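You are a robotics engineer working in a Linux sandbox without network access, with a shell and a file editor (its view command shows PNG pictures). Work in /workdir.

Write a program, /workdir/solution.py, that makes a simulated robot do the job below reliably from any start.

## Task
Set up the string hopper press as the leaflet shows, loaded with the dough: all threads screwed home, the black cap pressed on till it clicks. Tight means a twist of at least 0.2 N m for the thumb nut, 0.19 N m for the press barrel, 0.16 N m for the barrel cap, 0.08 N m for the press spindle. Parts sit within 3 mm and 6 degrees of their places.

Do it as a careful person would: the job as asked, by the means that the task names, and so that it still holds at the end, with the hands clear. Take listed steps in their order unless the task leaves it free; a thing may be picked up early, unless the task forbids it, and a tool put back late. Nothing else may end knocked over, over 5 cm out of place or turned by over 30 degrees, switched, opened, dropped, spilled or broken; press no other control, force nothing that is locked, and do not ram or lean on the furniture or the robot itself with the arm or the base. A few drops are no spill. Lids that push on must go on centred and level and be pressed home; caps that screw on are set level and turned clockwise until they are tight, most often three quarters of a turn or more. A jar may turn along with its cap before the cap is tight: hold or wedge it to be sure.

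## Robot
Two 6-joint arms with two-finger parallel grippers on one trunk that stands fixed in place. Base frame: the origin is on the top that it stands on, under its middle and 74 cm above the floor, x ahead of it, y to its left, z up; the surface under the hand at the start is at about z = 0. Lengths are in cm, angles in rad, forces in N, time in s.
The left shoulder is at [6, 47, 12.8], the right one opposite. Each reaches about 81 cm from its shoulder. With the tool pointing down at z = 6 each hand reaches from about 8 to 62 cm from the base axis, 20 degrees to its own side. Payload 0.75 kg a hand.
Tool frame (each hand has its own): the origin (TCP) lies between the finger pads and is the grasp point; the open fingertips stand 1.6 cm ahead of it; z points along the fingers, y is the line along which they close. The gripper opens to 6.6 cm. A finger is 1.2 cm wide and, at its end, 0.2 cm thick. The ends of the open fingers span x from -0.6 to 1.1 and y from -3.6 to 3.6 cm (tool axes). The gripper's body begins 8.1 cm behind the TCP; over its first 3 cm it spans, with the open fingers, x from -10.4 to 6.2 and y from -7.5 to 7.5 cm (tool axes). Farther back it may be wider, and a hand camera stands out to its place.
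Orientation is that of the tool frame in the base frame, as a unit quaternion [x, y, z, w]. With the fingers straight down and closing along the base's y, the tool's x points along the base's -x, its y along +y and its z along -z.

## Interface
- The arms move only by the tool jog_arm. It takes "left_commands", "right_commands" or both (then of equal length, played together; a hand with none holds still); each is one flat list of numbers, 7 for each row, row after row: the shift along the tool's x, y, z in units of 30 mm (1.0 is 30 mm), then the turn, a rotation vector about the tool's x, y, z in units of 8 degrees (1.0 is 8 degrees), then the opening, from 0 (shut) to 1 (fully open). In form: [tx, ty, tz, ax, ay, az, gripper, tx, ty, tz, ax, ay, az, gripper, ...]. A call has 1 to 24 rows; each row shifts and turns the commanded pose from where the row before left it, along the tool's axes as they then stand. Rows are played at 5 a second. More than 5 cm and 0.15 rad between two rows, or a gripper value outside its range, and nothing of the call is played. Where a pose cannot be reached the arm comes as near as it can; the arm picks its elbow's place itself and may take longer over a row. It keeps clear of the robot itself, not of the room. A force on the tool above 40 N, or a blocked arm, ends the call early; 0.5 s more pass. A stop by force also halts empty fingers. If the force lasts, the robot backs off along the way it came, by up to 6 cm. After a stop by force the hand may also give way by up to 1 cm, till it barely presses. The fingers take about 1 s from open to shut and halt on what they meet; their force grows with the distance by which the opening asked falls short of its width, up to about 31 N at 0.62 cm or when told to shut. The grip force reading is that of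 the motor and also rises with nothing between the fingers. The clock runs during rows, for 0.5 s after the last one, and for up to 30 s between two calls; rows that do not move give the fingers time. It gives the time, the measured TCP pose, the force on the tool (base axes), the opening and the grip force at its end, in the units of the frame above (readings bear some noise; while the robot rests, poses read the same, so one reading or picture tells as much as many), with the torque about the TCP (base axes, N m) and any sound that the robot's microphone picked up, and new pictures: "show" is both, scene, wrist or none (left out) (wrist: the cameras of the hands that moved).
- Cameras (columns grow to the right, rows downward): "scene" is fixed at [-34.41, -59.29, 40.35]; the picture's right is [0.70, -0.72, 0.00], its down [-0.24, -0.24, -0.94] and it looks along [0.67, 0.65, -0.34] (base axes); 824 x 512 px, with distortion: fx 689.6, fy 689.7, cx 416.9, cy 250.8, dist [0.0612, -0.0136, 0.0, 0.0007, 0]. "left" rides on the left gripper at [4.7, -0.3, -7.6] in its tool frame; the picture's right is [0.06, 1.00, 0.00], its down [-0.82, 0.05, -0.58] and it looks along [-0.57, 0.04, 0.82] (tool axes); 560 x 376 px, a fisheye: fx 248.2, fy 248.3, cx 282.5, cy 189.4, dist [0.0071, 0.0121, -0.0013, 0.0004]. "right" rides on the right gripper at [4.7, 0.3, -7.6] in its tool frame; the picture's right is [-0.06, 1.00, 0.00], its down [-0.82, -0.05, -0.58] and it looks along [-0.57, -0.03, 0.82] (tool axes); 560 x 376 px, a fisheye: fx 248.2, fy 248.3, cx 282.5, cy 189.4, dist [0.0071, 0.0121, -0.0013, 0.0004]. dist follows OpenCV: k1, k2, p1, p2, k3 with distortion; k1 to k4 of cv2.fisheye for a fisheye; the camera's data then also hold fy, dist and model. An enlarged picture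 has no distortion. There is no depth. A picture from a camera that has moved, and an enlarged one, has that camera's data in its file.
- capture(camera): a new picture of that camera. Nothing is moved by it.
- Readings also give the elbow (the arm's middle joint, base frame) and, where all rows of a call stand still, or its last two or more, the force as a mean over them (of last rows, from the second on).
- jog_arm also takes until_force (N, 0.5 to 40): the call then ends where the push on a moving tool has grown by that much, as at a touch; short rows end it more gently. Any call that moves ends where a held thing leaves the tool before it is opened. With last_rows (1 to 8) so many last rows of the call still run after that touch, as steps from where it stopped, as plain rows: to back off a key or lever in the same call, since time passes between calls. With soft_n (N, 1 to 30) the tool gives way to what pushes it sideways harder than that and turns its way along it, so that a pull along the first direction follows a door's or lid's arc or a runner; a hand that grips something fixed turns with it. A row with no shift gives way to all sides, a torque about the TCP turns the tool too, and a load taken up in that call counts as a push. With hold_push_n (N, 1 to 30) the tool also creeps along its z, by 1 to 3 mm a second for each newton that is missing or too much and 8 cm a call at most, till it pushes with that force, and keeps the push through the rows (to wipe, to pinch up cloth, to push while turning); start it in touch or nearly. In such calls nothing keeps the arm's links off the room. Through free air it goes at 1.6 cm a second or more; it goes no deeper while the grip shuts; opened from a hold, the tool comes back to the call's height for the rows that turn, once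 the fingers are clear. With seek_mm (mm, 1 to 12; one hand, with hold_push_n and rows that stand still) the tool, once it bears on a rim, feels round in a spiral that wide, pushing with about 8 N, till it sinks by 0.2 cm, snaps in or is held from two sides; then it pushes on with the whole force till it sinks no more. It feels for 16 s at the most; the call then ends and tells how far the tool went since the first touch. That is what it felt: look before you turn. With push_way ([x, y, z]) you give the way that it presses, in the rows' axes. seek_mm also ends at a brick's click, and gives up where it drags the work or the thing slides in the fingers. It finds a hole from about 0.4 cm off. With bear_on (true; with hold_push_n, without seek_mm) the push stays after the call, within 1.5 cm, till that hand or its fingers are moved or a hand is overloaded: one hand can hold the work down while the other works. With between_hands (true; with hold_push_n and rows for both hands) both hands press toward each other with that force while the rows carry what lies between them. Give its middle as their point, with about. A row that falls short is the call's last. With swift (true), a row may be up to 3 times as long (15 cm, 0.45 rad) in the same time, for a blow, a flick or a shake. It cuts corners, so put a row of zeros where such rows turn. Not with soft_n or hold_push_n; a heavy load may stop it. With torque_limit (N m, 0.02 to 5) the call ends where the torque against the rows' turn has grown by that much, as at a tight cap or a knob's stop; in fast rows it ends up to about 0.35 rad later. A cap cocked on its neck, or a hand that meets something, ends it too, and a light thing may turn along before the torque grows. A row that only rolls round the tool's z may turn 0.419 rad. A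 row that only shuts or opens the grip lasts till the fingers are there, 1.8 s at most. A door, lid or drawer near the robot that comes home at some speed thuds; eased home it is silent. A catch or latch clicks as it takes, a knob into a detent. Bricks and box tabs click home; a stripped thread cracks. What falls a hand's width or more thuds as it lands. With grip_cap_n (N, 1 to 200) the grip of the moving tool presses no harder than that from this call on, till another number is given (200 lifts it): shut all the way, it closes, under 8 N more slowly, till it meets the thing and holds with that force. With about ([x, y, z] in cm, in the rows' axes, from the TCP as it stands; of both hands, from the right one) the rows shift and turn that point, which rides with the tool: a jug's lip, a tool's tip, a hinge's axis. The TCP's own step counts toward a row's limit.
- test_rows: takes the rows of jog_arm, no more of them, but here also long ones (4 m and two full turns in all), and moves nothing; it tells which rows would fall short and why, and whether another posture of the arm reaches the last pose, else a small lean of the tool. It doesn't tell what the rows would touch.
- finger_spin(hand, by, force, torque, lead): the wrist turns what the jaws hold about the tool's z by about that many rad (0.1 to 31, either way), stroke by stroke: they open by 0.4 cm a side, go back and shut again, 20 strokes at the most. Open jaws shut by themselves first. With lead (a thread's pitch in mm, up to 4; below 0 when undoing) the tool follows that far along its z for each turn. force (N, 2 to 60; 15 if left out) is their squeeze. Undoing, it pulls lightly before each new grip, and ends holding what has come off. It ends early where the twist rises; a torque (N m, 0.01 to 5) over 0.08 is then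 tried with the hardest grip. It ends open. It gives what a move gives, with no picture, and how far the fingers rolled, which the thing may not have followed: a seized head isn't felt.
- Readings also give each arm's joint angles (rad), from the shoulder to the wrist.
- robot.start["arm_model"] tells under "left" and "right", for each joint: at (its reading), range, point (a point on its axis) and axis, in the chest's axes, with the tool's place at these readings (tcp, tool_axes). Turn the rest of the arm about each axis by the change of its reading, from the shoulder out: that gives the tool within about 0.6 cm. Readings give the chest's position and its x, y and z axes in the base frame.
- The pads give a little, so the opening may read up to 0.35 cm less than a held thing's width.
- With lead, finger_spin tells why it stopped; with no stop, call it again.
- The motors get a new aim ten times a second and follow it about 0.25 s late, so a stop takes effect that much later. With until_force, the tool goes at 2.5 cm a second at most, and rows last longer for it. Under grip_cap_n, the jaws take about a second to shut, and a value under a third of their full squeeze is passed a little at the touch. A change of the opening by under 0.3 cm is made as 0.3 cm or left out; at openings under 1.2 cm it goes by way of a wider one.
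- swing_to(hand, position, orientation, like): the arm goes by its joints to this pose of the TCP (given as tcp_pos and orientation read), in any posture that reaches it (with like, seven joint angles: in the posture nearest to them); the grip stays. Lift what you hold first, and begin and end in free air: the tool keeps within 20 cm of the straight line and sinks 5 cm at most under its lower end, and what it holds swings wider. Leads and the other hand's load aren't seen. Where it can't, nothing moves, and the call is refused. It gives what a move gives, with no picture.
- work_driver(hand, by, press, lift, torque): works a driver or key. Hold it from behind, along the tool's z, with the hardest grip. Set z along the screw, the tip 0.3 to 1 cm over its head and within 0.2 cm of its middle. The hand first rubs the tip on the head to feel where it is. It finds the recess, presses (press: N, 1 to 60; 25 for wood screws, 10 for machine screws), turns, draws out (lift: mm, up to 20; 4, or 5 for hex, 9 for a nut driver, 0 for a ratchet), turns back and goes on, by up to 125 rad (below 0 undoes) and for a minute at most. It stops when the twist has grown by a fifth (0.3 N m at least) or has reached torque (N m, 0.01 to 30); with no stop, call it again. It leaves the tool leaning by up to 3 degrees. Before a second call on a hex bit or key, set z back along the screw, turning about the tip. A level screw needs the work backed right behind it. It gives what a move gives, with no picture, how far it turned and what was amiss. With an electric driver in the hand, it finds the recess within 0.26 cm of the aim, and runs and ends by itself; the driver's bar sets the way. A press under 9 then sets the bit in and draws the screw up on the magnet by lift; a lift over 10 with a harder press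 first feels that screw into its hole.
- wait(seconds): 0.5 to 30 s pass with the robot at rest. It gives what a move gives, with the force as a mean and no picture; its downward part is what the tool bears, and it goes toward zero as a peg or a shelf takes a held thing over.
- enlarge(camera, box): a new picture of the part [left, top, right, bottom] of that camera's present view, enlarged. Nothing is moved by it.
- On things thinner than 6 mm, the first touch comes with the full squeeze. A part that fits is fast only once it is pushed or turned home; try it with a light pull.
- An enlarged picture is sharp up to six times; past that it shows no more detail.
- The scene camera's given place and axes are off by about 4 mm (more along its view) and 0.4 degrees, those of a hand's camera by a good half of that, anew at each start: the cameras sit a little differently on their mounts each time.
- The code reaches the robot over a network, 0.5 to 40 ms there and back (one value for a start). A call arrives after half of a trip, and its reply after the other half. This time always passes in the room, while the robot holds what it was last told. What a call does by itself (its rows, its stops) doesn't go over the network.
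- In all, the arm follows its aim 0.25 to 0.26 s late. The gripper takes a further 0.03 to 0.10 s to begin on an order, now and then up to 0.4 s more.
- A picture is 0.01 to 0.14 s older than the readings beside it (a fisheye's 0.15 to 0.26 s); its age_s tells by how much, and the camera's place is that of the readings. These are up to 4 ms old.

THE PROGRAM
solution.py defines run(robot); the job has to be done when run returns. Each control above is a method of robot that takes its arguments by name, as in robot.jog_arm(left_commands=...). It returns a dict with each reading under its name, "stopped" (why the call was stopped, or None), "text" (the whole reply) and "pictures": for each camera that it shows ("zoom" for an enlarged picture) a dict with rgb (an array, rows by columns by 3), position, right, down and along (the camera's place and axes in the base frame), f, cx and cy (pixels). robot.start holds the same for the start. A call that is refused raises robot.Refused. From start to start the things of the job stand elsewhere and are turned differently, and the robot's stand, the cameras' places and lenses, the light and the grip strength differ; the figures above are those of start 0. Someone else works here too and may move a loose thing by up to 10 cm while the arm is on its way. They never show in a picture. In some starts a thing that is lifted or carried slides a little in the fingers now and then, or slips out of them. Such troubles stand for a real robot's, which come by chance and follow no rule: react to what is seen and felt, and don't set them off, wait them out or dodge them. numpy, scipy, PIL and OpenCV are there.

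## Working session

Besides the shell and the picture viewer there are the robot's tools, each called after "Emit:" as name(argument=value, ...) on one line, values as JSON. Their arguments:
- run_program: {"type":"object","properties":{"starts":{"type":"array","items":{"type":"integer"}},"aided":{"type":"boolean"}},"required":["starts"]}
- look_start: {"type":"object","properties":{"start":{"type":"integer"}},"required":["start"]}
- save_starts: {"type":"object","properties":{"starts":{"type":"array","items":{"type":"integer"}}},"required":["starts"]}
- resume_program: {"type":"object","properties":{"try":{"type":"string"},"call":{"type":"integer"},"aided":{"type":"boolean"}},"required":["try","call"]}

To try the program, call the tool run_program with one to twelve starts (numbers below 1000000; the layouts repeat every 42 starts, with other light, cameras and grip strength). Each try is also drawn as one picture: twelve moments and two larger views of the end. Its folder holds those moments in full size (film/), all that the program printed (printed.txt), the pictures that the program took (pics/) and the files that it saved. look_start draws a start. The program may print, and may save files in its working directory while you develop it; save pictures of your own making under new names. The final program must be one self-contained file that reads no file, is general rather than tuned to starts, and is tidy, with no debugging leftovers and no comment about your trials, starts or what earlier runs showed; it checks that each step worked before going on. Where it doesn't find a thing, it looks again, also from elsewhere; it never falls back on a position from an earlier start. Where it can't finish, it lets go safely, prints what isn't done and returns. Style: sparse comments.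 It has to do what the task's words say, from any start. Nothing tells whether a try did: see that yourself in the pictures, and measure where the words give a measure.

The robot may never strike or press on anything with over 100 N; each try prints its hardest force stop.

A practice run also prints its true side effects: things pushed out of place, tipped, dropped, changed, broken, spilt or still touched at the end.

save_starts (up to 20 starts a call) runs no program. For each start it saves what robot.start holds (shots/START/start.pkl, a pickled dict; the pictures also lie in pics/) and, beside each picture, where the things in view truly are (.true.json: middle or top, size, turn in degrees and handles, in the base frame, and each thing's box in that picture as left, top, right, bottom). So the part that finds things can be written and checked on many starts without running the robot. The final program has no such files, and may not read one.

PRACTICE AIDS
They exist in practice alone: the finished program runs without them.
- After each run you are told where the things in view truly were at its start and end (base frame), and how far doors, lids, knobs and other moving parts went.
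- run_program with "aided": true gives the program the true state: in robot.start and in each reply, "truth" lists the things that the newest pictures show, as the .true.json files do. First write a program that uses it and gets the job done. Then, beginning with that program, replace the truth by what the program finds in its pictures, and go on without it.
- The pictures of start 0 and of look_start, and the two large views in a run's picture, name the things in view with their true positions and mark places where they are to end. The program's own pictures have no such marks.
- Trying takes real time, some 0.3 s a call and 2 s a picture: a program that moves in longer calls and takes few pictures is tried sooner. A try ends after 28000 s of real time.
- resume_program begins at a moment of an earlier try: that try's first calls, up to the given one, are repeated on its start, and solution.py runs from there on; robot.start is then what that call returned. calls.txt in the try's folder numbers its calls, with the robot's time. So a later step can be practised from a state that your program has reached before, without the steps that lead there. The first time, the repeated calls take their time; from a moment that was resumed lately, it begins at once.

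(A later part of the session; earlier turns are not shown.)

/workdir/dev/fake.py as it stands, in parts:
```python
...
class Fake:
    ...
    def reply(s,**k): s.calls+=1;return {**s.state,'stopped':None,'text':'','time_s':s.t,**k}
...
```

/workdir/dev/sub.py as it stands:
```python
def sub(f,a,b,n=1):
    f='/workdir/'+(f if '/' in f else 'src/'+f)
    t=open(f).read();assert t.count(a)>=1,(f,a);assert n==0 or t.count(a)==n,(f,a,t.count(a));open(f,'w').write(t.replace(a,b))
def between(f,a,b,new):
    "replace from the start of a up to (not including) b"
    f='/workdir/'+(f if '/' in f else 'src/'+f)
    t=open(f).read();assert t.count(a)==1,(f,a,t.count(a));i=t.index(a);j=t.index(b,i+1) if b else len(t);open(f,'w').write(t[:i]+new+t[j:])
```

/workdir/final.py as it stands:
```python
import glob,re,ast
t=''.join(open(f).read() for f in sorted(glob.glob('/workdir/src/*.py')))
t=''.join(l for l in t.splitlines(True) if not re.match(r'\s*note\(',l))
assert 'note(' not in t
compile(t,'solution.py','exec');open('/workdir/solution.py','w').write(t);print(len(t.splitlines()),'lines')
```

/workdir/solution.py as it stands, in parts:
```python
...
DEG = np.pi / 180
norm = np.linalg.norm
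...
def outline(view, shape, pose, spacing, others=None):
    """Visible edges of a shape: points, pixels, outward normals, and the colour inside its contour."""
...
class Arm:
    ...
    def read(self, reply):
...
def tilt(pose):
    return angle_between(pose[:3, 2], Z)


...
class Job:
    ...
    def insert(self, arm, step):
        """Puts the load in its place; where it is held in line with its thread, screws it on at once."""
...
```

```bash
cd /workdir && sed -n 2282,2700p solution.py
```

```text
# ---------------------------------------------------------------- the job

LEANS = (0, 15, -15, 30, -30, 45, -45, 55, -55)
# leaning the other way, the camera would see the dough end on
LEANS_FOR = {"nut": LEANS[:1], "dough": LEANS[::2], "wheel": LEANS[:5], "black cap": LEANS[:5]}
ALL_LEANS = LEANS + (70, -70, 90, -90, 110, -110, 135, -135)
# a part's home (on the base, or on the spindle), what it goes onto, and the height and radius of that mouth
Step = namedtuple("Step", "name home mate entry radius")
STEPS = [
    *[Step(name, home, None, 0.3, 2.4) for name, home in NESTS.items()],
    Step("saucer", AXIS @ shift(z=PLATE), None, 0.3, 4.0),
    Step("bridge", AXIS @ shift(z=POST_TOP), None, 2.0, 7.5),
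    Step("first nut", POSTS[0] @ shift(z=7.48), None, 1.52, 0.8),
    Step("second nut", POSTS[1] @ shift(z=7.48), None, 1.52, 0.8),
    Step("steel disc", AXIS @ shift(z=7.91), "bridge", 0.5, 2.3),
    Step("dough", AXIS @ shift(z=8.19), "steel disc", 0.8, 2.0),
    Step("barrel", AXIS @ shift(z=7.48), "bridge", 0.93, 2.5),
    Step("piston", AXIS @ shift(z=12.99), "barrel", 3.03, 2.3),
    Step("cap", AXIS @ shift(z=14.9), "barrel", 1.12, 2.4),
    Step("spindle", AXIS @ shift(z=15.93), "cap", 2.3, 1.0),
    Step("wheel", shift(z=5.77), "spindle", 1.56, 1.2),
    Step("black cap", shift(z=7.35), "spindle", 0.95, 1.0),
]
OVERHEAD = {"barrel": 5.5, "wheel": 2.5}
# parts that a knock can shift, until the part that covers them is on
LOOSE_FITS = {**dict.fromkeys([*NESTS, "saucer"]), "steel disc": "dough", "dough": "barrel"}
CLICK_TRAVEL = 0.22


class Job:
    def __init__(self, robot):
        self.arms = []
        self.arms += [Arm(robot, hand, self.arms) for hand in ("left", "right")]
        self.room = Room(self.arms)
        self.eyes = Eyes(self.room)
        self.finder, self.hands = Finder(self.room, self.eyes), Hands(self.room, self.eyes)
        self.room.things = {step.name: Thing(step.name, "nut" if "nut" in step.name else step.name) for step in STEPS}

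    def left(self):
        return [step for step in STEPS if not self.room.things[step.name].done]

    def study_base(self, arm):
        """Looks at the base from several sides to learn the arm's faults."""
        room, eyes, views = self.room, self.eyes, []
        room.make_way(arm)
        for k in range(12):
            want = downward(2.4 * k, (0, 25, 40)[k % 3] * DEG, 1.7 * k)
            distance = (18, 12, 14, 22)[k % 4]
            q = vantage(room, arm, carry(room.base, (0, 0, 3)), (4.7 - 0.15 * distance, 0, distance), (0, 15, 30, 45),
                        lambda M: 6 * norm(M[:, :3, :3] - want, axis=(1, 2)), 2.5)
            if q is None or len(views) == 6:
                continue
            room.travel(arm, q)
            arm.rest()
            view, rough = arm.picture(), max(2.5 / (1 + len(views)) ** 1.5, 0.6)
            fit = match([view], BASE, [room.base], rough, 0.04 * rough)
            fit = refine([view], BASE, fit.pose, belief(fit.pose, 3, 0.15), 2)
            if fit.score > 0.45:
                views.append(view)
                eyes.sightings.add(view, fit)
                room.set_base(eyes.sightings.solve())
        if len(views) < 4:
            raise Trouble("the base is not seen well enough")
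        return views

    def get_bearings(self):
        """Learns the faults of the arms, and where the base, the furniture and the parts are."""
        room = self.room
        for arm in self.arms:
            room.make_way(None)
            if not any(arm.sight_fingers() for _ in self.finder.rolled(arm, arm.q, arm.q[5] + np.array([0, 1, -1, 2]))):
                raise Trouble(f"the {arm.hand} fingers are not seen")
        views = [arm.picture() for arm in self.arms]
        self.eyes.sightings = Sightings(self.arms)
        views += self.finder.find_base((33, 2), np.arange(40) * np.pi / 20)
        for arm in self.arms:
            views += self.study_base(arm)
        room.anchor = find_boards([view.arm.masked(view, view.q, view.gap) for view in views])
        room.boards = [room.anchor] * 2
        self.finder.survey()
        room.unseen = []

    def free_spots(self, thing, R, spacing):
        """Poses with the axes R on the boards and the table, and how much room each has round it."""
        room, rim = self.room, (OUTLINES[thing.kind] - thing.shape.middle) @ R.T
        points = np.mgrid[8:52:spacing, -42:48:spacing, 0:1].reshape(3, -1).T
        reach = norm(rim[:, :2], axis=1).max()
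        edges = Shape(*zip(BOARDS, room.boards)).distance(points + 0.45 * Z, 12.0)
        inset = np.array([reach + 0.8, reach + 0.8, -1])
        inside = Shape(*[(Block(b.low + inset, b.high - inset), M) for b, M in zip(BOARDS, room.boards)]).distance(points) < 0
        points[inside, 2] = 0.9
        others = Shape(*room.fixed(), *room.rests(), *room.loose([thing]))
        space = others.distance(points + 0.5 * Z, 15.0) - reach
        good = (inside | (edges > reach + 0.8)) & (space > 1.5)
        origins = points[good] - rim[:, 2].min() * Z - R @ thing.shape.middle
        return np.reshape([frame(R, origin) for origin in origins], (-1, 4, 4)), np.minimum(space[good], 5.0)

    def plan_relay(self, thing, grip, goal, leans, lift):
        """A way to stand or lay a thing down where an arm can take it on to its goal, if it has one."""
        hands, usual, resting = self.hands, GRIPS[thing.kind], LOOKS[thing.kind].resting
        takings = {(arm, lean): hands.ease(arm, thing, grip, thing.pose, lean, 3.0) for arm in self.arms for lean in ALL_LEANS}
        if np.isinf(min(takings.values())):
            return None
        found = [self.free_spots(thing, np.eye(3), 2.0)] if 0 in resting else []
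        found += [self.free_spots(thing, about_z(a) @ about_y(slant * DEG), 4.0)
                  for slant in resting if 45 < slant < 100 for a in np.arange(12) * np.pi / 6]
        spots, space = (np.concatenate(column) for column in zip(*found))
        floor = floor_height(self.room, spots[:, :3] @ np.r_[thing.shape.middle, 1])[0]

        def at_spots(arm, grip, lean, cost):
            if np.isinf(cost):
                return np.full(len(spots), 40.0)
            poses, balls = spots[:, None] @ grasps(grip, [lean])[0][::3], hand_balls(approach_gap(grip))
            lowest = poses[..., 2, 3] + (poses[..., 2, :3] @ balls[:, :3].T - balls[:, 3]).min(-1)
            return cost + np.where(lowest > floor[:, None] + 0.1, hands.costs(arm, poses, 3.0)[1], 40.0).min(1, initial=40.0)

        cost = 2 * np.min([at_spots(arm, grip, lean, taking) for (arm, lean), taking in takings.items()], 0)
        cost += np.min([at_spots(arm, usual, lean, hands.ease(arm, thing, usual, goal, lean, lift))
                        for arm in self.arms for lean in leans] or [0], 0)
        cost += 2 * (spots[:, 2, 2] < 0.9) - space + norm(spots[:, :3, 3] - thing.middle(), axis=1) / 20
        first = None
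        for _ in range(25):
            spot = spots[cost.argmin()]
            cost += 2 * (norm(spots[:, :3, 3] - spot[:3, 3], axis=1) < 7) * (spots[:, :3, 2] @ spot[:3, 2] > 0.8)
            plan = hands.plan(thing, grip, thing.pose, spot, ALL_LEANS, 3.0)
            if plan and (not leans or hands.plan(thing, usual, spot, goal, leans, lift)):
                return plan
            first = first or plan
        return first

    def relay(self, thing, goal=None, leans=(), lift=0.0):
        """Moves a thing to a better place; tells whether any grip can take it."""
        for grip in makeshifts(thing.kind):
            plan = self.plan_relay(thing, grip, goal, leans, lift)
            if plan:
                _, arm, grasp, spot = plan
                self.hands.take(arm, thing, grip, grasp)
                self.hands.set_down(arm, spot)
                return True
        return False

    def make_room(self, thing):
        """Moves the nearest neighbour of a thing that is hemmed in; with none to move, the fingers may brush past."""
        gap = lambda other: other.solid().distance(carry(thing.pose, OUTLINES[thing.kind]), 9.0).min()
        others = [other for other in self.room.things.values() if other is not thing and other.pose is not None and other.seat is None]
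        for other in sorted(others, key=gap):
            if gap(other) < 4 and not other.shifted:
                other.shifted = True
                self.finder.locate(other)
                if self.relay(other):
                    return
        thing.leeway = min(thing.leeway + 0.2, 0.6)

    def put_aside(self, arm):
        """Lays a badly held load down on a free spot."""
        thing, solids = arm.load, self.room.solids()
        held = (arm.tool() @ thing.in_hand)[:3, :3]
        for drop in (0, 0.5, 1.2):
            for R in (swing(held[:, 2], Z) @ held, held, (FLIP @ thing.in_hand)[:3, :3]):
                found = [self.free_spots(thing, about_z(a) @ R, 4.0) for a in np.arange(8) * np.pi / 4]
                spots, space = (np.concatenate(column) for column in zip(*found))
                spots[:, 2, 3] += drop
                poses = spots @ inverse(thing.in_hand)
                cost = self.hands.costs(arm, poses, 3.0)[1] - space + norm(poses[:, :3, 3] - arm.tool()[:3, 3], axis=1) / 15
                for k in np.argsort(cost)[:40]:
                    if np.isfinite(cost[k]) and self.hands.room_for(arm, poses[k], thing.grip, solids) > 0.05:
                        return self.hands.set_down(arm, spots[k], False)
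        raise Trouble(f"there is no place to put the {thing.name} down")

    def home(self, step):
        return self.room.things["spindle"].seat @ step.home if step.mate == "spindle" else step.home

    def fetch(self, thing, step):
        """Gets a part into the hand that can put it in its place."""
        lift, leans = OVERHEAD.get(step.name, step.entry) + 2.0, LEANS_FOR.get(thing.kind, LEANS)
        for _ in range(6):
            self.finder.locate(thing)
            goal, poses = self.room.base @ self.home(step), [thing.pose]
            if thing.rejections and norm(thing.middle() - carry(goal, thing.shape.middle)) > 3:
                thing.rejections, thing.fallen, thing.last = 0, True, goal[:3, 3]
                raise Trouble(f"the {thing.name} has come off the press")
            if thing.kind == "dough":
                poses.append(turned(thing.pose, np.pi * thing.pose[:3, 0], thing.shape.middle))
                poses.sort(key=tilt)
            for some in ([0], leans):
                for thing.pose in poses:
                    plan = self.hands.plan(thing, GRIPS[thing.kind], thing.pose, goal, some, lift)
                    if plan:
                        self.hands.take(plan[1], thing, GRIPS[thing.kind], plan[2])
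                        return plan[1]
            thing.pose = poses[0]
            if not self.relay(thing, goal, leans, lift):
                self.make_room(thing)
        raise Trouble(f"the {thing.name} could not be brought to the press")

    def line_up(self, arm, step):
        """Holds the load just over the mouth of its seat; returns its home on the base and in the room."""
        room, eyes, hands, thing = self.room, self.eyes, self.hands, arm.load
        room.make_way(arm)
        top, seat = OVERHEAD.get(step.name, step.entry), self.home(step)
        seat = seat @ hands.placing(arm, room.base @ seat, top + 2.0, thing.kind in THREADS and in_line(thing))
        mouth = seat @ shift(z=step.entry)
        points = carry(room.base @ mouth, np.c_[circle(step.radius), np.zeros(24)])
        room.travel(arm, eyes.outlook(arm, room.base @ seat @ shift(z=top + 2.0) @ inverse(thing.in_hand), points))
        arm.rest()
        eyes.station(arm)
        goal = eyes.mate(arm, room.things.get(step.mate), mouth[:3, 3], max(step.radius + 1.5, 4.0)) @ seat
        eyes.held_thing(arm)
        room.travel(arm, arm.solve(moved(goal, (top + 1.5) * Z) @ inverse(thing.in_hand))[0], 1.5)
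        hands.lower(arm, goal, [top + 0.25], 0.05 if top == step.entry else 0.1)
        return seat, goal

    def insert(self, arm, step):
        """Puts the load in its place; where it is held in line with its thread, screws it on at once."""
        hands, thing, thread = self.hands, arm.load, THREADS.get(arm.load.kind)
        seat, goal = self.line_up(arm, step)
        self.eyes.check_hold(arm)
        if step.name in OVERHEAD:
            hands.lower(arm, goal, np.arange(OVERHEAD[step.name] - 1.5, step.entry + 1, -1.5), 0.1)
            hands.lower(arm, goal, [step.entry + 0.25])
        short = thread.length if thread else CLICK_TRAVEL * (thing.kind == "black cap")
        arm.clicked, thing.turns = False, 0.0
        try:
            hands.sink(arm, moved(goal, short * Z), step.entry - short)
            if thing.kind == "black cap":
                hands.press(arm)
        except Trouble:
            if not (thing.kind == "black cap" and arm.clicked):
                raise
        if thread or thing.kind == "dough":
            self.eyes.check_hold(arm)
        if thread and in_line(thing):
            return hands.screw(arm, thing, goal)
        hands.release(arm)
        thing.seat = seat @ shift(z=short * bool(thread))
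        hands.back_off(arm)

    def shuffle(self, thing, step):
        """Shifts a part back to its place under the bridge, lifting it only just clear."""
        room, hands = self.room, self.hands
        self.finder.locate(thing)
        plan = hands.plan(thing, GRIPS[thing.kind], thing.pose, room.base @ step.home, LEANS, 1.0)
        if not plan:
            thing.seat, thing.leeway = step.home, min(thing.leeway + 0.2, 0.6)
            return
        _, arm, grasp, goal = plan
        try:
            hands.take(arm, thing, GRIPS[thing.kind], grasp, 0.8)
            self.eyes.station(arm)
            goal = room.base @ step.home
            goal = goal @ unspun(goal, arm.tool() @ thing.in_hand)
            hands.lower(arm, goal, [step.entry + 0.25])
            hands.sink(arm, goal, step.entry)
        finally:
            if arm.load:
                hands.release(arm)
        thing.seat = step.home
        hands.back_off(arm)

    def turn_home(self, step):
        """Puts an open hand straight over a part that sits on its thread, and screws it down."""
        room, thing, options = self.room, self.room.things[step.name], []
        poses = righted(thing.pose) @ grasps(thing.grip, [0])[0][:24]
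        for arm in self.arms:
            q, cost = self.hands.costs(arm, poses, 3.5)
            cost += 9 * (room.clearance(arm, q, HAND_BALLS, Shape(*room.fixed()), links=False) < 1.5)
            options += [(c + abs(joints[5] - np.pi + STROKE), arm, pose) for joints, c, pose in zip(q, cost, poses)]
        cost, arm, pose = min(options, key=lambda option: option[0])
        if not np.isfinite(cost):
            raise Trouble(f"no arm can turn the {thing.name}")
        room.make_way(arm)
        arm.grip(approach_gap(thing.grip), 200)
        room.travel(arm, arm.solve(pose @ shift(z=-2.5))[0])
        arm.rest()
        self.eyes.station(arm)
        self.hands.screw(arm, thing, room.base @ step.home)

    def misfit(self, step, home, seat):
        """How far a part is from sitting right, as a share of what is allowed."""
        thing = self.room.things[step.name]
        off, yaw = carry(inverse(home) @ seat, thing.shape.middle) - thing.shape.middle, turn_vector(unspun(home, seat))[2]
        yaw = wrap(yaw, 2 * np.pi / FOLDS[thing.kind]) if thing.kind in FOLDS and thing.kind != "spindle" else 0
        faults = (norm(off[:2]) / (0.2 if step.entry < 0.5 else 0.3 if step.entry < 0.9 else 0.5), abs(off[2]) / (0.45 if step.entry > 0.9 else 0.3),
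                  tilt(seat) / (4.5 * DEG), abs(yaw) / ((12 if thing.kind == "wheel" else 4) * DEG))
        return max(faults)

    def verify(self, step):
        """Checks by eye that a part sits at its home, or on its thread above it; else it counts as loose again."""
        room, thing, home = self.room, self.room.things[step.name], self.home(step)
        if thing.kind in THREADS and not thing.tight:
            home = home @ shift(z=np.clip(thing.seat[2, 3] - home[2, 3], 0, THREADS[thing.kind].length))
        thing.seat = home @ unspun(home, thing.seat)
        room.set_base(room.base)
        seen = lambda fit: fit.score > max(thing.proof(), 0.27)
        right = lambda fit: seen(fit) and self.misfit(step, home, fit.pose) < min(1 + 0.03 * thing.rejections ** 2, 1.35)
        fits = [self.eyes.seat_of(arm, thing) for arm in self.arms if norm(arm.tool()[:3, 3] - thing.middle()) < 10]
        if not any(map(right, fits)):
            arm, q = self.finder.over(thing.middle(), thing.shape.radius + 4)
            rolls = wrap(q[5] + np.array([0, 2.1, -2.1])) * 0.93 if arm else []
            fits += [self.eyes.seat_of(arm, thing) for _ in self.finder.rolled(arm, q, sorted(rolls))]
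        fit = max(fits, key=lambda fit: fit.score + 0.05 * right(fit), default=Fit(home))
        if right(fit) or thing.tight and not seen(fit):
            thing.seat = home @ unspun(home, fit.pose)
            return room.set_base(room.base)
        thing.pose, thing.tight = room.base @ (fit.pose if seen(fit) else home), False
        thing.turns, thing.rejections = thing.turns - 1, thing.rejections + 1
        thing.seat = inverse(room.base) @ thing.pose if thing.turns > 0 else None
        raise Trouble(f"the {thing.name} does not sit right")

    def doubt_loose_fits(self):
        things = self.room.things
        for name, cover in LOOSE_FITS.items():
            if things[name].done and (cover is None or things[cover].seat is None):
                things[name].done, things[name].rejections = False, 3

    def recover(self, worn):
        """Gets the hands out of tight places, sorts out what they hold, and finds the base if it has gone."""
        for arm in self.arms:
            if arm.load and not self.hands.holds(arm, arm.load.grip):
                arm.load.lose(carry(arm.tool() @ arm.load.in_hand, arm.load.shape.middle))
                arm.load.fallen, arm.load = True, None
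            if not arm.load and arm.gap < 3.5 and arm.opening == 0:
                arm.grip(3.6, 200, 2)
            self.room.withdraw(arm)
            worn |= bool(arm.load) and arm.load.grip != GRIPS[arm.load.kind]
            if arm.load and not worn:
                try:
                    arm.rest()
                    self.eyes.held_thing(arm)
                except Trouble:
                    worn = True
            if arm.load and worn:
                self.put_aside(arm)
                self.doubt_loose_fits()
        if self.eyes.base_lost:
            self.finder.find_base(self.room.base[:2, 3], planar(self.room.base)[0, 2] + np.arange(-5, 6) * 0.15)

    def after_fall(self, step):
        """Finds a part that fell near the base, gets it off unless it dropped into its place, and doubts the parts there."""
        room, thing = self.room, self.room.things[step.name]
        home = self.home(step) @ shift(z=THREADS[thing.kind].length if thing.kind in THREADS else 0)
        near = lambda pose, reach: norm((thing.last - pose[:3, 3])[:2]) < reach
        if thing.pose is None and near(room.base @ home, 6) and not thing.misses:
            thing.pose = room.base @ home
            self.finder.study(thing, True)
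        if near(room.base, 20):
            self.doubt_loose_fits()
            if thing.pose is None or thing.misses:
                self.finder.locate(thing)
            seat = inverse(room.base) @ thing.pose
            if self.misfit(step, home, seat) < 2.5:
                thing.seat = seat if thing.kind == "piston" else None
            elif floor_height(room, thing.middle())[1][0] == 2 and not self.relay(thing):
                thing.leeway = min(thing.leeway + 0.3, 0.6)
                raise Trouble(f"the {thing.name} lies out of reach on the base")
        thing.fallen = False

    def advance(self):
        """Does the first step that is not done."""
        things = self.room.things
        fallen = [step for step in STEPS if things[step.name].fallen]
        for arm in self.arms:
            if arm.load and (fallen or arm.load.name != self.left()[0].name):
                self.put_aside(arm)
        for step in fallen:
            self.after_fall(step)
        step = self.left()[0]
        thing = things[step.name]
        if thing.misses > 1 and thing.turns <= 0:
            thing.lose()
        if thing.seat is None and step.name == "saucer" and things["bridge"].done:
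            self.shuffle(thing, step)
        elif thing.seat is None:
            holder = next((arm for arm in self.arms if arm.load), None)
            self.insert(holder or self.fetch(thing, step), step)
        if thing.kind in THREADS and not thing.tight:
            self.verify(step)
            self.turn_home(step)
        self.verify(step)
        thing.done = True

    def persist(self, action, tries):
        """Tries an action again after each trouble; a load that has failed twice is taken anew."""
        failures = 0
        for attempt in range(tries):
            try:
                if attempt:
                    self.recover(failures > 1)
                    failures *= any(arm.load for arm in self.arms)
                return action()
            except Exception as trouble:
                failures += any(arm.load is not None for arm in self.arms)
                if attempt == tries - 1 or isinstance(trouble, Hopeless):
                    raise

    def finish(self):
        """Puts down whatever is still held and takes the hands away."""
        for action in (lambda: self.recover(True), lambda: self.room.make_way(None)):
            try:
                action()
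            except Exception as trouble:
                print("While clearing away:", trouble)


def run(robot):
    job = Job(robot)
    try:
        job.persist(job.get_bearings, 3)
        job.persist(lambda: bring_base(job.room, job.eyes), 4)
        for _ in range(3 * len(STEPS)):
            if job.left():
                job.persist(job.advance, 14)
    except Exception as trouble:
        print(f"Stopped: {trouble}.")
    job.finish()
    print("Not in place: " + ", ".join(step.name for step in job.left()) if job.left() else "The press is set up.")
```

```bash
cd /workdir && sed -n 1,60p solution.py; echo ...; sed -n 520,616p solution.py; grep -n "squeeze" solution.py; grep -n "note(" src/*.py | wc -l; awk 'length>140' solution.py | wc -l
```

```text
"""Assembles the string hopper press with two arms, guided by the hand cameras."""
import copy
import os
import re
from collections import deque, namedtuple
from functools import lru_cache

os.environ.setdefault("OPENBLAS_NUM_THREADS", "1")

import cv2
import numpy as np
from scipy.spatial.transform import Rotation

cv2.setNumThreads(1)
X, Y, Z = np.eye(3)
DEG = np.pi / 180
norm = np.linalg.norm


def unit(v):
    v = np.asarray(v, float)
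    return v / (norm(v, axis=-1, keepdims=True) + 1e-12)


def cross(a, b):
    a, b = np.asarray(a), np.asarray(b)
    return a[..., [1, 2, 0]] * b[..., [2, 0, 1]] - a[..., [2, 0, 1]] * b[..., [1, 2, 0]]


def turn(vector):
    return cv2.Rodrigues(np.array(vector, float))[0]


def turn_vector(R):
    return Rotation.from_matrix(R[:3, :3]).as_rotvec()


def frame(R=None, p=None):
    M = np.eye(4)
    if R is not None:
        M[:3, :3] = R
    if p is not None:
        M[:3, 3] = p
    return M


def shift(x=0.0, y=0.0, z=0.0):
    return frame(p=(x, y, z))


def spin(angle, axis=Z):
    return frame(turn(axis * angle))


def inverse(M):
    return frame(M[:3, :3].T, -M[:3, :3].T @ M[:3, 3])


def carry(M, points):
    return np.asarray(points, float) @ M[:3, :3].T + M[:3, 3]
...
    R = pose[:3, :3] if axes is None else axes
    information = np.zeros((6, 6))
    information[:3, :3] = R @ np.diag(np.ones(3) / np.square(place)) @ R.T
    information[3:, 3:] = R @ np.diag(np.ones(3) / np.square(angle)) @ R.T
    return information


def refine(views, shape, pose, prior, slack=6.0, others=None, anchor=None, spacing=5.0, finest=0.9):
    """Pulls a shape's edges onto those of the pictures, from `slack` pixels off."""
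    anchor = pose if anchor is None else anchor
    sigma, result = max(slack, finest), Fit(pose)
    for last in range(2):
        while True:
            blur = 2.0 if sigma > 4.5 else 1.0
            found = []
            for view in views:
                points, pixels, normals, colour, _ = outline(view, shape, pose, spacing, others)
                if len(points):
                    found.append((sensitivity(view, points, normals, pose[:3, 3]),
                                  *peaks(view, pixels, normals, colour, 2.5 * sigma + 2, blur)))
            if sum(len(f[0]) for f in found) < 12:
                return Fit(pose)
            J, offsets, strength = [np.concatenate(column) for column in zip(*found)]
            step, off = np.zeros(6), difference(pose, anchor)
            trust = min(0.25, 60 / len(J)) / sigma ** 2
            for _ in range(6):
                miss = offsets - (J @ step)[:, None]
                like = strength * np.exp(-0.5 * (miss / sigma) ** 2)
                share = like / (like.sum(1, keepdims=True) + 0.25)
                information = (J.T * share.sum(1)) @ J * trust
                step += np.linalg.solve(information + prior, J.T @ (share * miss).sum(1) * trust - prior @ (off + step))
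            pose = stepped(pose, step)
            result = Fit(pose, float(like.max(1).mean()), len(J), information, (off + step) @ prior @ (off + step))
            if sigma <= finest:
                break
            sigma = max(finest, sigma * 0.6)
    return result


def search(view, shape, poses, reach, others=None, stride=3, keep=3, spacing=7.0):
    """Slides each guess over the picture by up to `reach` pixels and returns the best ones."""
    maps = view.responses(1.0 if stride < 4 else 2.0, stride + 1 - stride % 2 + 2)
    pad = int(reach) + stride
    padded = np.pad(maps, ((0, 0), (pad, pad), (pad, pad)))
    width, area = padded.shape[2], padded[0].size
    steps = np.arange(-(int(reach) // stride), int(reach) // stride + 1) * stride
    du, dv = (g.ravel() for g in np.meshgrid(steps, steps))
    found = []
    for pose in poses:
        _, pixels, normals, colour, _ = outline(view, shape, pose, spacing, others)
        count = len(pixels)
        if count < 12:
            continue
        if count > 240:
            some = np.linspace(0, count - 1, 240).astype(int)
            pixels, normals = pixels[some], normals[some]
        way = np.round(np.arctan2(normals[:, 1], normals[:, 0]) / (np.pi / 8)).astype(int) % 8
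        u, v = np.round(pixels + pad).astype(int).T
        score = padded.take((way * area + v * width + u)[:, None] + (dv * width + du)).mean(0)
        score -= 0.04 * (du ** 2 + dv ** 2) / max(reach, 1) ** 2
        k, middle = score.argmax(), pixels.mean(0)
        slide = view.pose @ frame(swing(view.rays(middle), view.rays(middle + [du[k], dv[k]]))) @ inverse(view.pose)
        found.append((Fit(slide @ pose, float(score[k]), count), pose))
    return sorted(found, key=lambda f: -f[0].score * f[0].count ** 0.3)[:keep]


def match(views, shape, guesses, place, angle, others=None, axes=None, keep=3):
    """The best fit of a shape that lies about `place` cm and `angle` rad from one of the guesses."""
    view, best = views[-1], Fit(guesses[0])
    if np.max(place) < 0.7:
        best = refine(views, shape, guesses[0], belief(guesses[0], place, angle, axes), 4.0, others)
    scale = view.f[0] / norm(carry(guesses[0], shape.middle) - view.pose[:3, 3])
    reach = min(2.5 * np.max(place) * scale + 3, 150)
    stride = 2 if reach < 20 else 3 if reach < 45 else 5
    for start, guess in search(view, shape, guesses, reach, others, stride, keep):
        fit = refine(views, shape, start.pose, belief(guess, place, angle, axes), stride + 2.5, others, guess)
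        best = max(best, fit, key=Fit.merit)
    return best


def polish(views, shape, fit, guess, place, angle, others=None):
    """Jolts a middling fit, which may have caught on neighbouring edges, in search of a better one near it."""
    prior = belief(guess, place, angle)
    for _ in range(3):
        first, R = fit, swing(Z, unit(carry(fit.pose, shape.middle) - views[-1].pose[:3, 3]))
        jolts = [(0.6 * R[:, 2], 0 * Z), (0 * Z, 0.5 * fit.pose[:3, 2])]
        jolts += [jolt for side in R.T[:2] for jolt in ((0.2 * side, 0 * Z), (0 * Z, 0.2 * side))]
        for by, vector in jolts:
            for sign in (1, -1) if fit.score < 0.62 else ():
                start = moved(turned(fit.pose, sign * vector, shape.middle), sign * by)
                other = refine(views, shape, start, prior, 4.0, others, guess)
                fit = other if other.merit() > 1.02 * fit.merit() else fit
        if fit is first:
            break
    return fit


677:        self.gap, self.squeeze = reply[key + "finger_gap"], reply[key + "finger_force"]
28
1
```

```bash
cd /workdir && grep -n "note(" src/*.py | cut -c1-260; cat dev/cfg.py; cat build.py
```

```text
src/g_sight.py:81:        note("station", arm, fit, room.base)
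src/g_sight.py:96:        note(thing.name, arm, fit, thing.pose, view, thing.shape)
src/g_sight.py:108:        note("mate", view.arm, fit, guess, view, shape, others)
src/g_sight.py:133:        note("seat " + thing.name, arm, fit, thing.pose, view, thing.shape, others)
src/g_sight.py:150:            note("held " + thing.name, arm, fit, guess, view, shape)
src/g_spot.py:41:        note("board", arm, fit, guess)
src/g_spot.py:253:                note("base", arm, fits[-1], guesses[0])
src/g_spot.py:285:        note("found", self.room.arms[0], found, whole)
src/g_spot.py:342:                note("rummage " + thing.name, arm, fit, fit.pose, views[0], thing.shape, known, views)
src/g_spot.py:374:            note("study " + thing.name, arm, fit, thing.pose, small[0], shape, others, views)
src/h_hands.py:159:        note("settled", arm, goal)
src/h_hands.py:161:        note("rested", arm, goal)
src/h_hands.py:163:        note("grip", arm, goal)
src/h_hands.py:197:        note("hover", arm, hover)
src/h_hands.py:199:        note("dip", arm, moved(mouth, -depth * Z) @ inverse(arm.load.in_hand), depth)
src/h_hands.py:217:            note("sink", arm, goal @ back, press)
src/h_hands.py:229:                note("press", arm, start, depth)
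src/h_hands.py:252:        note("down", arm, goal @ inverse(thing.in_hand))
src/h_hands.py:275:        note("regrip", arm, fit, pose, views[-1], thing.shape, others)
src/h_hands.py:284:        note("centred", arm, goal)
src/h_hands.py:297:            note("stroke", arm, stiff)
src/h_hands.py:312:            note("tighten", arm, len(twists))
src/h_hands.py:328:                note("height", arm, self.height_over(arm, goal), thing.turns)
src/i_base.py:122:        note("pull", arm, moved(pose, step))
src/j_job.py:60:            note("study", arm, fit, room.base)
src/j_job.py:140:                note("relay", arm, spot[:3, 3], spot[:3, 2], thing.name, grip[1:])
src/j_job.py:289:        note("verify", self.arms[0], np.array(faults), off)
src/j_job.py:397:                note("TROUBLE", self.arms[0], str(trouble))
CAP=3600
import glob,sys
def text(skip=()):
    return ''.join(open(f).read() for f in sorted(glob.glob('/workdir/src/*.py')) if not any(s in f for s in skip))
if __name__=='__main__':
    t=text()
    for extra in sys.argv[1:]: t+='\n\n'+open(extra).read()
    open('/workdir/solution.py','w').write(t); compile(t,'solution.py','exec'); print(len(t.splitlines()),'lines')
```

```bash
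cd /workdir && grep -n "squeeze" dev/*.py src/*.py | head; grep -n "time" src/*.py | head; sed -n 617,720p solution.py; sed -n 385,402p src/j_job.py
```

```text
dev/aid.py:56:    elif not isinstance(a[0],np.ndarray): log(what,np.array(a,float),'z %.2f q5 %.2f T %.2f gap %.2f sq %.0f'%(arm.tool()[2,3],arm.q[5],arm.twist,arm.gap,arm.squeeze),arm.force.round())
dev/aid.py:57:    else: log(what,arm.hand[0],'off',dstr(arm.tool(),a[0]),'gap %.2f sq %.1f F'%(arm.gap,arm.squeeze),arm.force.round(),*a[1:])
dev/aid_old.py:44:    elif not isinstance(a[0],(dict,np.ndarray)): log(what,*a,'xyz',arm.tool()[:3,3],'q5 %.3f lead %.3f T %.2f gap %.2f sq %.0f'%(arm.q[5],arm.aim[5]-arm.q[5],arm.twist,arm.gap,arm.squeeze),arm.force.round())
dev/aid_old.py:46:    else: log(what,arm.hand[0],'off',dstr(arm.tool(),a[0]),'gap %.2f sq %.1f F'%(arm.gap,arm.squeeze),arm.force,*a[1:])
dev/exp_nut.py:13:        log('SWEEP',tag,'sq %.0f gap %.2f'%(arm.squeeze,arm.gap),'dyaw',y0-yaw_of(arm),'|',' '.join('%d'%round(100*t) for t in T),np.mean(F,0).round())
src/e_arm.py:63:        self.gap, self.squeeze = reply[key + "finger_gap"], reply[key + "finger_force"]
src/e_arm.py:223:        """Nudges a few joints at a time until a point of the tool is at its goal."""
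src/h_hands.py:224:        """Pushes the load straight down, harder each time, until it clicks."""
# ---------------------------------------------------------------- arms

class Trouble(Exception):
    """A step went wrong and may be tried again."""


class Hopeless(Trouble):
    """Trying again is of no use."""


UPPER_ARM, FOREARM, HAND, CROOK, WIDEST = 30.585, 29.97, 19.97, 0.1958, 6.6
LOWEST = np.array([-3.0, -1.75, 0.36, -2.2, 0.2, -3.0])
HIGHEST = np.array([3.0, 1.17, 3.0, 2.2, 2.16, 3.0])
LEVERS = np.array([45.0, 45, 35, 20, 20, 8])
SAG = {"barrel": 15, "cap": 11, "bridge": 10, "piston": 6}


def about(angle, i, j):
    R = np.zeros(np.shape(angle) + (3, 3))
    R[..., i, i] = R[..., j, j] = np.cos(angle)
    R[..., j, i], R[..., i, j], R[..., 3 - i - j, 3 - i - j] = np.sin(angle), -np.sin(angle), 1
    return R


def about_y(angle):
    return about(angle, 2, 0)


def about_z(angle):
    return about(angle, 0, 1)


class Arm:
    """One arm. Joints are as the motors read them; poses are where the tool truly is."""

    def __init__(self, robot, hand, arms):
        self.robot, self.hand, self.arms = robot, hand, arms
        self.side = 1 if hand == "left" else -1
        self.signs = np.array([-self.side, 1, 1, -self.side, 1, -self.side])
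        self.shoulder = np.add(robot.start["arm_model"][hand]["point"][1], robot.start["chest position"])
        self.faults = np.zeros(FAULTS.shape)
        self.read(robot.start)
        self.lens = View(robot.start["pictures"][hand])
        self.bracket = inverse(self.bare(self.q)[0]) @ self.lens.pose
        self.aim, self.drift, self.synced = self.q.copy(), np.zeros(6), False
        self.opening = min(self.gap / WIDEST, 1.0)
        self.load, self.clicked, self.slipped = None, False, False

    @property
    def mount(self):
        return frame(turn(self.faults[13:]), self.faults[10:13]) @ self.bracket

    def read(self, reply):
        key = self.hand + "_"
        if key + "joint angles" not in reply:
            return
        q = np.delete(reply[key + "joint angles"], 2) * self.signs
        J = self.jacobian(q)[:3]
        miss = reply[key + "tcp_pos"] - self.bare(q)[0][:3, 3]
        self.q = q + J.T @ np.linalg.solve(J @ J.T + 1500 * np.eye(3), miss)
        self.gap, self.squeeze = reply[key + "finger_gap"], reply[key + "finger_force"]
        self.force = np.array(reply.get(key + "mean force", reply[key + "ft_force"]))
        self.twist = -np.dot(reply[key + "torque"], self.bare(q)[0][:3, 2])

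    def bare(self, q):
        """Tool frames, elbows and wrists for ideal joints."""
        q = np.asarray(q, float)
        swivel = about_z(q[..., 0])
        elbow = self.shoulder + UPPER_ARM * (swivel @ about_y(q[..., 1] + CROOK))[..., 2]
        R = swivel @ about_y(q[..., 1] + q[..., 2])
        wrist = elbow + FOREARM * R[..., 2]
        R = R @ about_z(q[..., 3]) @ about_y(q[..., 4]) @ about_z(q[..., 5])
        M = np.zeros(q.shape[:-1] + (4, 4))
        M[..., :3, :3], M[..., :3, 3], M[..., 3, 3] = R, wrist + HAND * R[..., 2], 1
        return M, elbow, wrist

    def true_joints(self, q, faults=None):
        return q + fault_terms(np.asarray(q, float)) @ (self.faults if faults is None else faults)

    def tool(self, q=None):
        return self.bare(self.true_joints(self.q if q is None else q))[0]

    def jacobian(self, q):
        M = self.bare(q + 1e-5 * np.eye(7, 6, -1))[0]
        w = (M[1:, :3, :3] @ M[0, :3, :3].T)[:, [2, 0, 1], [1, 2, 0]]
        return np.c_[M[1:, :3, 3] - M[0, :3, 3], w].T * 1e5

    def solve(self, M):
        """Joints for true tool poses, and whether they lie within the arm's range."""
        M = np.asarray(M)
        w = M[..., :3, 3] - HAND * M[..., :3, 2] - self.shoulder
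        swivel = np.arctan2(w[..., 1], w[..., 0])
        bend = np.arccos(np.clip(((w ** 2).sum(-1) - UPPER_ARM ** 2 - FOREARM ** 2) / (2 * UPPER_ARM * FOREARM), -1, 1))
        upper = (np.arctan2(norm(w[..., :2], axis=-1), w[..., 2])
                 - np.arctan2(FOREARM * np.sin(bend), UPPER_ARM + FOREARM * np.cos(bend)))
        R = np.swapaxes(about_z(swivel) @ about_y(upper + bend), -1, -2) @ M[..., :3, :3]
        ideal = np.stack([swivel, upper - CROOK, bend + CROOK, np.arctan2(R[..., 1, 2], R[..., 0, 2]),
                          np.arccos(np.clip(R[..., 2, 2], -1, 1)), np.arctan2(R[..., 2, 1], -R[..., 2, 0])], -1)
        q = ideal
        for _ in range(3):
            q = q + ideal - self.true_joints(q)
        return q, ((q > LOWEST) & (q < HIGHEST)).all(-1) & (bend > 0.05)

    def call(self, name, **arguments):
        thing.done = True

    def persist(self, action, tries):
        """Tries an action again after each trouble; a load that has failed twice is taken anew."""
        failures = 0
        for attempt in range(tries):
            try:
                if attempt:
                    self.recover(failures > 1)
                    failures *= any(arm.load for arm in self.arms)
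                return action()
            except Exception as trouble:
                note("TROUBLE", self.arms[0], str(trouble))
                failures += any(arm.load is not None for arm in self.arms)
                if attempt == tries - 1 or isinstance(trouble, Hopeless):
                    raise

    def finish(self):
```

```bash
cd /workdir && cat dev/aid.py
```

```text
# ---- development aids (never part of the final file)
import pickle, time, sys, traceback, resource
KINDS={"steel saucer":"saucer","press bridge":"bridge","steel disc":"steel disc","star disc":"star disc","ribbon disc":"ribbon disc","noodle disc":"noodle disc",
 "dough roll":"dough","press piston":"piston","hand wheel":"wheel","thumb nut":"nut","press barrel":"barrel","barrel cap":"cap","press spindle":"spindle","wheel cap":"black cap","press base":"base"}
LOG=open('log.txt','w',buffering=1);np.set_printoptions(precision=2,suppress=True,linewidth=250)
NOW=dict(t=0,n=0,job=None);TRUTH={};DUMP=True
class Cap(BaseException): pass
def log(*a): print('%5.0f #%d'%(NOW['t'],NOW['n']),*a,file=LOG)
def take_truth(T):
    for t in T or []:
        k=KINDS.get(t['name'])
        if k=='nut':
            L=TRUTH.setdefault(k,[]);d=[norm(np.subtract(u['centre'],t['centre'])) for u in L]
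            if len(L)<2 and min(d+[9])>1: L.append(t)
            else: L[int(np.argmin(d))]=t
        elif k: TRUTH[k]=[t]
def versus(kind,pose):
    if kind not in TRUTH: return ''
    m=carry(pose,SHAPES[kind].middle if kind!='base' else (0,0,4.5));t=min(TRUTH[kind],key=lambda t:norm(m-t['centre']))
    y=''
    if (kind in FOLDS or kind=='base') and t['tilt']<3: y=' dyaw %.0f'%wrap(np.arctan2(pose[1,0],pose[0,0])/DEG-t['yaw'],360/FOLDS.get(kind,1))
    return 'ERR %s tilt %.0f/%d%s'%(m-t['centre'],tilt(pose)/DEG,t['tilt'],y)
_call=Arm.call
def _logged(self,name,**k):
    r=_call(self,name,**k);NOW['n']+=1;NOW['t']=r.get('time_s',NOW['t']);take_truth(r.get('truth'))
    t=r['text']
    if NOW['t']-NOW.setdefault('t0',NOW['t'])>CAP: raise Cap()
    if name=='test_rows': NOW['tests']=NOW.get('tests',0)+1
    if r['stopped'] and 'torque grew' not in r['stopped'] or 'as far as' in t or 'heard' in t: log('  !!',(r['stopped'] or '')[:90],[l for l in t.split('\n') if l.startswith('heard') or 'as far' in l])
    return r
Arm.call=_logged
def dstr(A,B,axes=None):
    d=difference(A,B);R=np.eye(3) if axes is None else axes[:3,:3];return '%s %s'%(d[:3]@R,(d[3:]@R/DEG).round(1))
def bare_view(v):
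    d=dict(v.__dict__);d['arm']=v.arm.hand;return d
def note(what,arm,*a):
    if what=='found':
        for kind,pose,value in a[0]: log('found',kind,'%.2f'%value,carry(pose,SHAPES[kind].middle).round(),versus(kind,pose))
        if DUMP and a[1]:
            room=NOW['job'].room;W={id(p.wide):bare_view(p.wide) for p,_ in a[1]}
            pickle.dump(dict(anchor=room.anchor,boards=room.boards,base=room.base,truth=TRUTH,lost=[t.kind for t in NOW['job'].finder.lost()]+[k for k,_,_ in a[0]],wides=W,
               looks=[(id(p.wide),tuple(p)[1:],bare_view(v)) for p,v in a[1]]),open('looks_%04d.pkl'%NOW['n'],'wb'))
        log('looks',len(a[1]),'cpu %.0f'%time.process_time())
    elif what=='TROUBLE': log('TROUBLE',a[0][:110],'' if sys.exc_info()[0] is Trouble else 'EXCEPTION '+traceback.format_exc())
    elif what in('relay','verify'): log(what,arm.hand[0],*a)
    elif isinstance(a[0],Fit):
        kind=what.replace('rummage ','').replace('study ','').replace('seat ','').replace('first ','').replace('second ','');kind='base' if kind in('station','study') else kind
        log(what,arm.hand[0],'%.2f n%d'%(a[0].score,a[0].count),dstr(a[0].pose,a[1],arm.tool() if what.startswith('held') else None),versus(kind,a[0].pose))
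        if len(a)>2:
            im=a[2].rgb.copy();im[a[2].free==0]//=2
            for P,c in((a[1],(255,0,255)),(a[0].pose,(0,255,0))):
                for u in outline(a[2],a[3],P,7.,*a[4:5])[1]: cv2.circle(im,tuple(int(x*16) for x in u),14,c,-1,cv2.LINE_AA,4)
            cv2.putText(im,'%d %s %.2f'%(NOW['n'],what,a[0].score),(4,22),0,.8,(255,255,255),2)
            f='fit_%04d.jpg'%NOW['n'];cv2.imwrite(f.replace('.jpg','b.jpg') if os.path.exists(f) else f,im[...,::-1])
            if DUMP and what!='mate': pickle.dump(dict(what=what,pose=a[0].pose,guess=a[1],tool=arm.tool(),truth=TRUTH.get(kind),view=bare_view(a[2]),views=[bare_view(v) for v in a[5]] if len(a)>5 else None),open('fit_%04d.pkl'%NOW['n'],'wb'))
    elif not isinstance(a[0],np.ndarray): log(what,np.array(a,float),'z %.2f q5 %.2f T %.2f gap %.2f sq %.0f'%(arm.tool()[2,3],arm.q[5],arm.twist,arm.gap,arm.squeeze),arm.force.round())
    else: log(what,arm.hand[0],'off',dstr(arm.tool(),a[0]),'gap %.2f sq %.1f F'%(arm.gap,arm.squeeze),arm.force.round(),*a[1:])
class Proxy:
    def __init__(s,r,start=None): s.r=r;s.Refused=r.Refused;s.start=start or r.start
    def __getattr__(s,n): return getattr(s.r,n)
def save(job,tag):
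    S=dict(n=NOW['n'],base=job.room.base,anchor=job.room.anchor,boards=job.room.boards,things={n:{k:v for k,v in t.__dict__.items() if k not in('shape','grip','leads')} for n,t in job.room.things.items()},
      arms=[dict(bracket=a.bracket,faults=a.faults,aim=a.aim,drift=a.drift,synced=a.synced,opening=a.opening,load=a.load and a.load.name,q=a.q,gap=a.gap) for a in job.arms],start=job.first)
    pickle.dump(S,open('state_%s.pkl'%tag.replace(' ','_'),'wb'));log('SAVED',tag,'tests',NOW.get('tests'),'cpu %.0f rss %d'%(time.process_time(),resource.getrusage(0).ru_maxrss/1e3))
def restore(robot,run,tag):
    S=pickle.load(open(f'/workdir/runs/{run}/state_{tag.replace(" ","_")}.pkl','rb'))
    job=Job(Proxy(robot,S['start']));job.first=S['start'];room=job.room;room.base,room.anchor,room.unseen=S['base'],S['anchor'],[];room.boards=S.get('boards',[S['anchor']]*2);NOW['n']=S['n']
    for n,d in S['things'].items(): room.things[n].__dict__.update(d)
    for a,d in zip(job.arms,S['arms']):
        a.__dict__.update(d);a.load=room.things.get(d['load'])
        if type(robot).__name__=='Fake': robot.k[a.hand].q=a.q;robot.put(a.hand,a.bare(a.aim)[0]);robot.state[a.hand+'_finger_gap']=a.gap
        else: a.read(robot.start)
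    return job
CAP=2700;RESUME=None;UNTIL=None;SKIP=()
def run(robot):
    try:
        take_truth(robot.start.get('truth'));names=[s.name for s in STEPS]
        if RESUME:
            NOW['job']=job=restore(robot,*RESUME)
            for n in names[:names.index(RESUME[1]) if RESUME[1]!='base' else 0]: t=job.room.things[n];t.done=t.handled=True
        else:
            NOW['job']=job=Job(robot);job.first=dict(robot.start)
            job.persist(job.get_bearings, 3)
            log('anchor',job.room.anchor[:2,3],'yaw %.1f'%(job.room.anchor[1,0]/DEG),'bridge',[t['centre'] for t in TRUTH.get('bridge',[])],'lost',[t.name for t in job.finder.lost()]);save(job,'base')
        for n in SKIP: job.room.things[n].done=True
        if UNTIL=='base': return
        try:
            if not RESUME or RESUME[1]=='base': job.persist(lambda: bring_base(job.room,job.eyes), 4)
            for _ in range(3*len(STEPS)):
                if not job.left() or job.left()[0].name==UNTIL: break
                name=job.left()[0].name;log('=====',name);save(job,name)
                job.persist(job.advance,14)
            log('DONE')
        except Trouble as e: log('GAVE UP',e);print('gave up',job.left()[0].name)
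        job.finish()
    except (Exception,Cap): log(traceback.format_exc());print('crash')
CALLS=[]
_send=Arm.call
def _rec(self,name,**k):
    aim=self.aim;r=_send(self,name,**k)
    if name in('jog_arm','swing_to'): CALLS.append((NOW['n'],self.hand,sys._getframe(2).f_code.co_name,aim,self.q,self.force,self.drift.copy(),self.gap))
    return r
Arm.call=_rec
_save=save
def save(job,tag): _save(job,tag);pickle.dump(CALLS,open('calls.pkl','wb'))
_holds=Hands.holds
def _hl(s,arm,grip):
    ok=_holds(s,arm,grip)
    if not ok and DUMP:
        cv2.imwrite('fit_%04d.jpg'%(NOW['n']+1),arm.picture(around(arm.tool()[:3,3],4)).rgb[...,::-1]);log('not held: gap',arm.gap)
    return ok
Hands.holds=_hl
_note0=note
def note(what,arm,*a):
    if what=='tighten' and DUMP and TRUTH:
        arm.picture();t=min(TRUTH[arm.load.kind],key=lambda t:norm(arm.tool()[:3,3]-t['centre']));a+=(t['yaw'],TRUTH['base'][0]['yaw'])
    _note0(what,arm,*a)
```

```bash
cd /workdir && python - <<'E'
import sys,glob
sys.path.insert(0,'dev')
from sub import sub
def where(s): return [f for f in sorted(glob.glob('src/*.py')) if s in open(f).read()][0]
for a,b in [
 ("    for last in range(2):\n","    for _ in range(2):\n"),
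 ("        _, pixels, normals, colour, _ = outline(view, shape, pose, spacing, others)\n        count","        pixels, normals = outline(view, shape, pose, spacing, others)[1:3]\n        count"),
 ('self.gap, self.squeeze = reply[key + "finger_gap"], reply[key + "finger_force"]','self.gap = reply[key + "finger_gap"]'),
 ("""                if attempt == tries - 1 or isinstance(trouble, Hopeless):
                    raise
""","""                if attempt == tries - 1 or isinstance(trouble, Hopeless):
                    raise
                print(f"Trying again, since {trouble}.")
"""),
]:
    sub(where(a),a,b)
E
sed -i 's/arm\.squeeze/0/g' dev/aid.py
python final.py; python /tmp/unused.py; grep -n "raise Trouble\|raise Hopeless" solution.py | cut -c1-170; awk 'length>140{print NR": "$0}' solution.py; sed -n 1,40p dev/dry.py | cut -c1-200
```

```text
2698 lines
unused top run 2687
unused arg edges eye 213
unused arg first_hit eye 221
max line 149
724:            raise Trouble(f"{name} was refused: {refusal}") from None
788:                raise Trouble(f"the {self.hand} arm was stopped: {reply['stopped'] or 'out of reach'}")
817:            raise Trouble("a straight move leaves the arm's range")
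1189:        raise Trouble("no free way for the arm")
1322:            raise Trouble("the base is not where it was")
1335:            raise Trouble(f"the {thing.name} is not where it was")
1355:            raise Trouble("the place for the part is not seen")
1393:            raise Trouble(f"the {thing.name} is not seen in the hand")
1401:            raise Trouble(f"the {thing.name} has slid in the fingers")
1424:        raise Trouble("no free place to look from")
1683:        raise Trouble("the base is nowhere to be seen")
1943:            raise Trouble(f"the fingers missed the {thing.name}")
1986:            raise Trouble(f"the {thing.name} cannot be set down as it is held")
2025:            raise Trouble(f"the {thing.name} does not go in")
2035:            raise Trouble(f"the {arm.load.name} does not click")
2078:            raise Trouble(f"the {thing.name} is not seen between the fingers")
2133:        raise Trouble(f"the {thing.name} does not get tight")
2344:            raise Trouble("the base is not seen well enough")
2353:                raise Trouble(f"the {arm.hand} fingers are not seen")
2449:        raise Trouble(f"there is no place to put the {thing.name} down")
2462:                raise Trouble(f"the {thing.name} has come off the press")
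2475:        raise Trouble(f"the {thing.name} could not be brought to the press")
2551:            raise Trouble(f"no arm can turn the {thing.name}")
2589:        raise Trouble(f"the {thing.name} does not sit right")
2636:                raise Trouble(f"the {thing.name} lies out of reach on the base")
2564:         faults = (norm(off[:2]) / (0.2 if step.entry < 0.5 else 0.3 if step.entry < 0.9 else 0.5), abs(off[2]) / (0.45 if step.entry > 0.9 else 0.3),
import sys;sys.path.insert(0,'/workdir/dev')
from fake import *
os.makedirs('/tmp/w',exist_ok=True);os.chdir('/tmp/w')
for f in sorted(glob.glob('/workdir/src/*.py')): exec(compile(open(f).read(),f,'exec'))
for f in ['dev/aid.py','dev/drypatch.py']+sys.argv[2:]: exec(compile(open('/workdir/'+f).read(),f,'exec'))
for n in map(int,sys.argv[1].split(',')):
    LOG=open(f'/tmp/w/log{n}.txt','w',buffering=1);TRUTH.clear()
    r=Fake(n);t=time.time();run(r);print('start',n,'sim',round(r.t),'calls',r.calls,'pics',r.pictures,'cpu',round(time.time()-t,1),flush=True)
```

```bash
cd /workdir && python - <<'E'
import sys,glob
sys.path.insert(0,'dev')
from sub import sub
sub('src/j_job.py','''        faults = (norm(off[:2]) / (0.2 if step.entry < 0.5 else 0.3 if step.entry < 0.9 else 0.5), abs(off[2]) / (0.45 if step.entry > 0.9 else 0.3),
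                  tilt(seat) / (4.5 * DEG), abs(yaw) / ((12 if thing.kind == "wheel" else 4) * DEG))
''','''        faults = (norm(off[:2]) / (0.2 if step.entry < 0.5 else 0.3 if step.entry < 0.9 else 0.5),
                  abs(off[2]) / (0.45 if step.entry > 0.9 else 0.3),
                  tilt(seat) / (4.5 * DEG), abs(yaw) / ((12 if thing.kind == "wheel" else 4) * DEG))
''')
E
timeout 300 python dev/dry.py 3,4 2>&1 | tail -8; python final.py; python /tmp/unused.py; rm -rf /tmp/src_042; cp -r src /tmp/src_042; cp solution.py /tmp/solution_042.py; diff -r /tmp/src_041 src
```

```text
start 3 sim 984 calls 934 pics 179 cpu 8.1
start 4 sim 1145 calls 1221 pics 196 cpu 12.0
2699 lines
unused top run 2688
unused arg edges eye 213
unused arg first_hit eye 221
max line 140
diff -r /tmp/src_041/d_view.py src/d_view.py
167c167
<     for last in range(2):
---
>     for _ in range(2):
205c205
<         _, pixels, normals, colour, _ = outline(view, shape, pose, spacing, others)
---
>         pixels, normals = outline(view, shape, pose, spacing, others)[1:3]
diff -r /tmp/src_041/e_arm.py src/e_arm.py
63c63
<         self.gap, self.squeeze = reply[key + "finger_gap"], reply[key + "finger_force"]
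---
>         self.gap = reply[key + "finger_gap"]
diff -r /tmp/src_041/j_job.py src/j_job.py
287c287,288
<         faults = (norm(off[:2]) / (0.2 if step.entry < 0.5 else 0.3 if step.entry < 0.9 else 0.5), abs(off[2]) / (0.45 if step.entry > 0.9 else 0.3),
---
>         faults = (norm(off[:2]) / (0.2 if step.entry < 0.5 else 0.3 if step.entry < 0.9 else 0.5),
>                   abs(off[2]) / (0.45 if step.entry > 0.9 else 0.3),
400a402
>                 print(f"Trying again, since {trouble}.")
```

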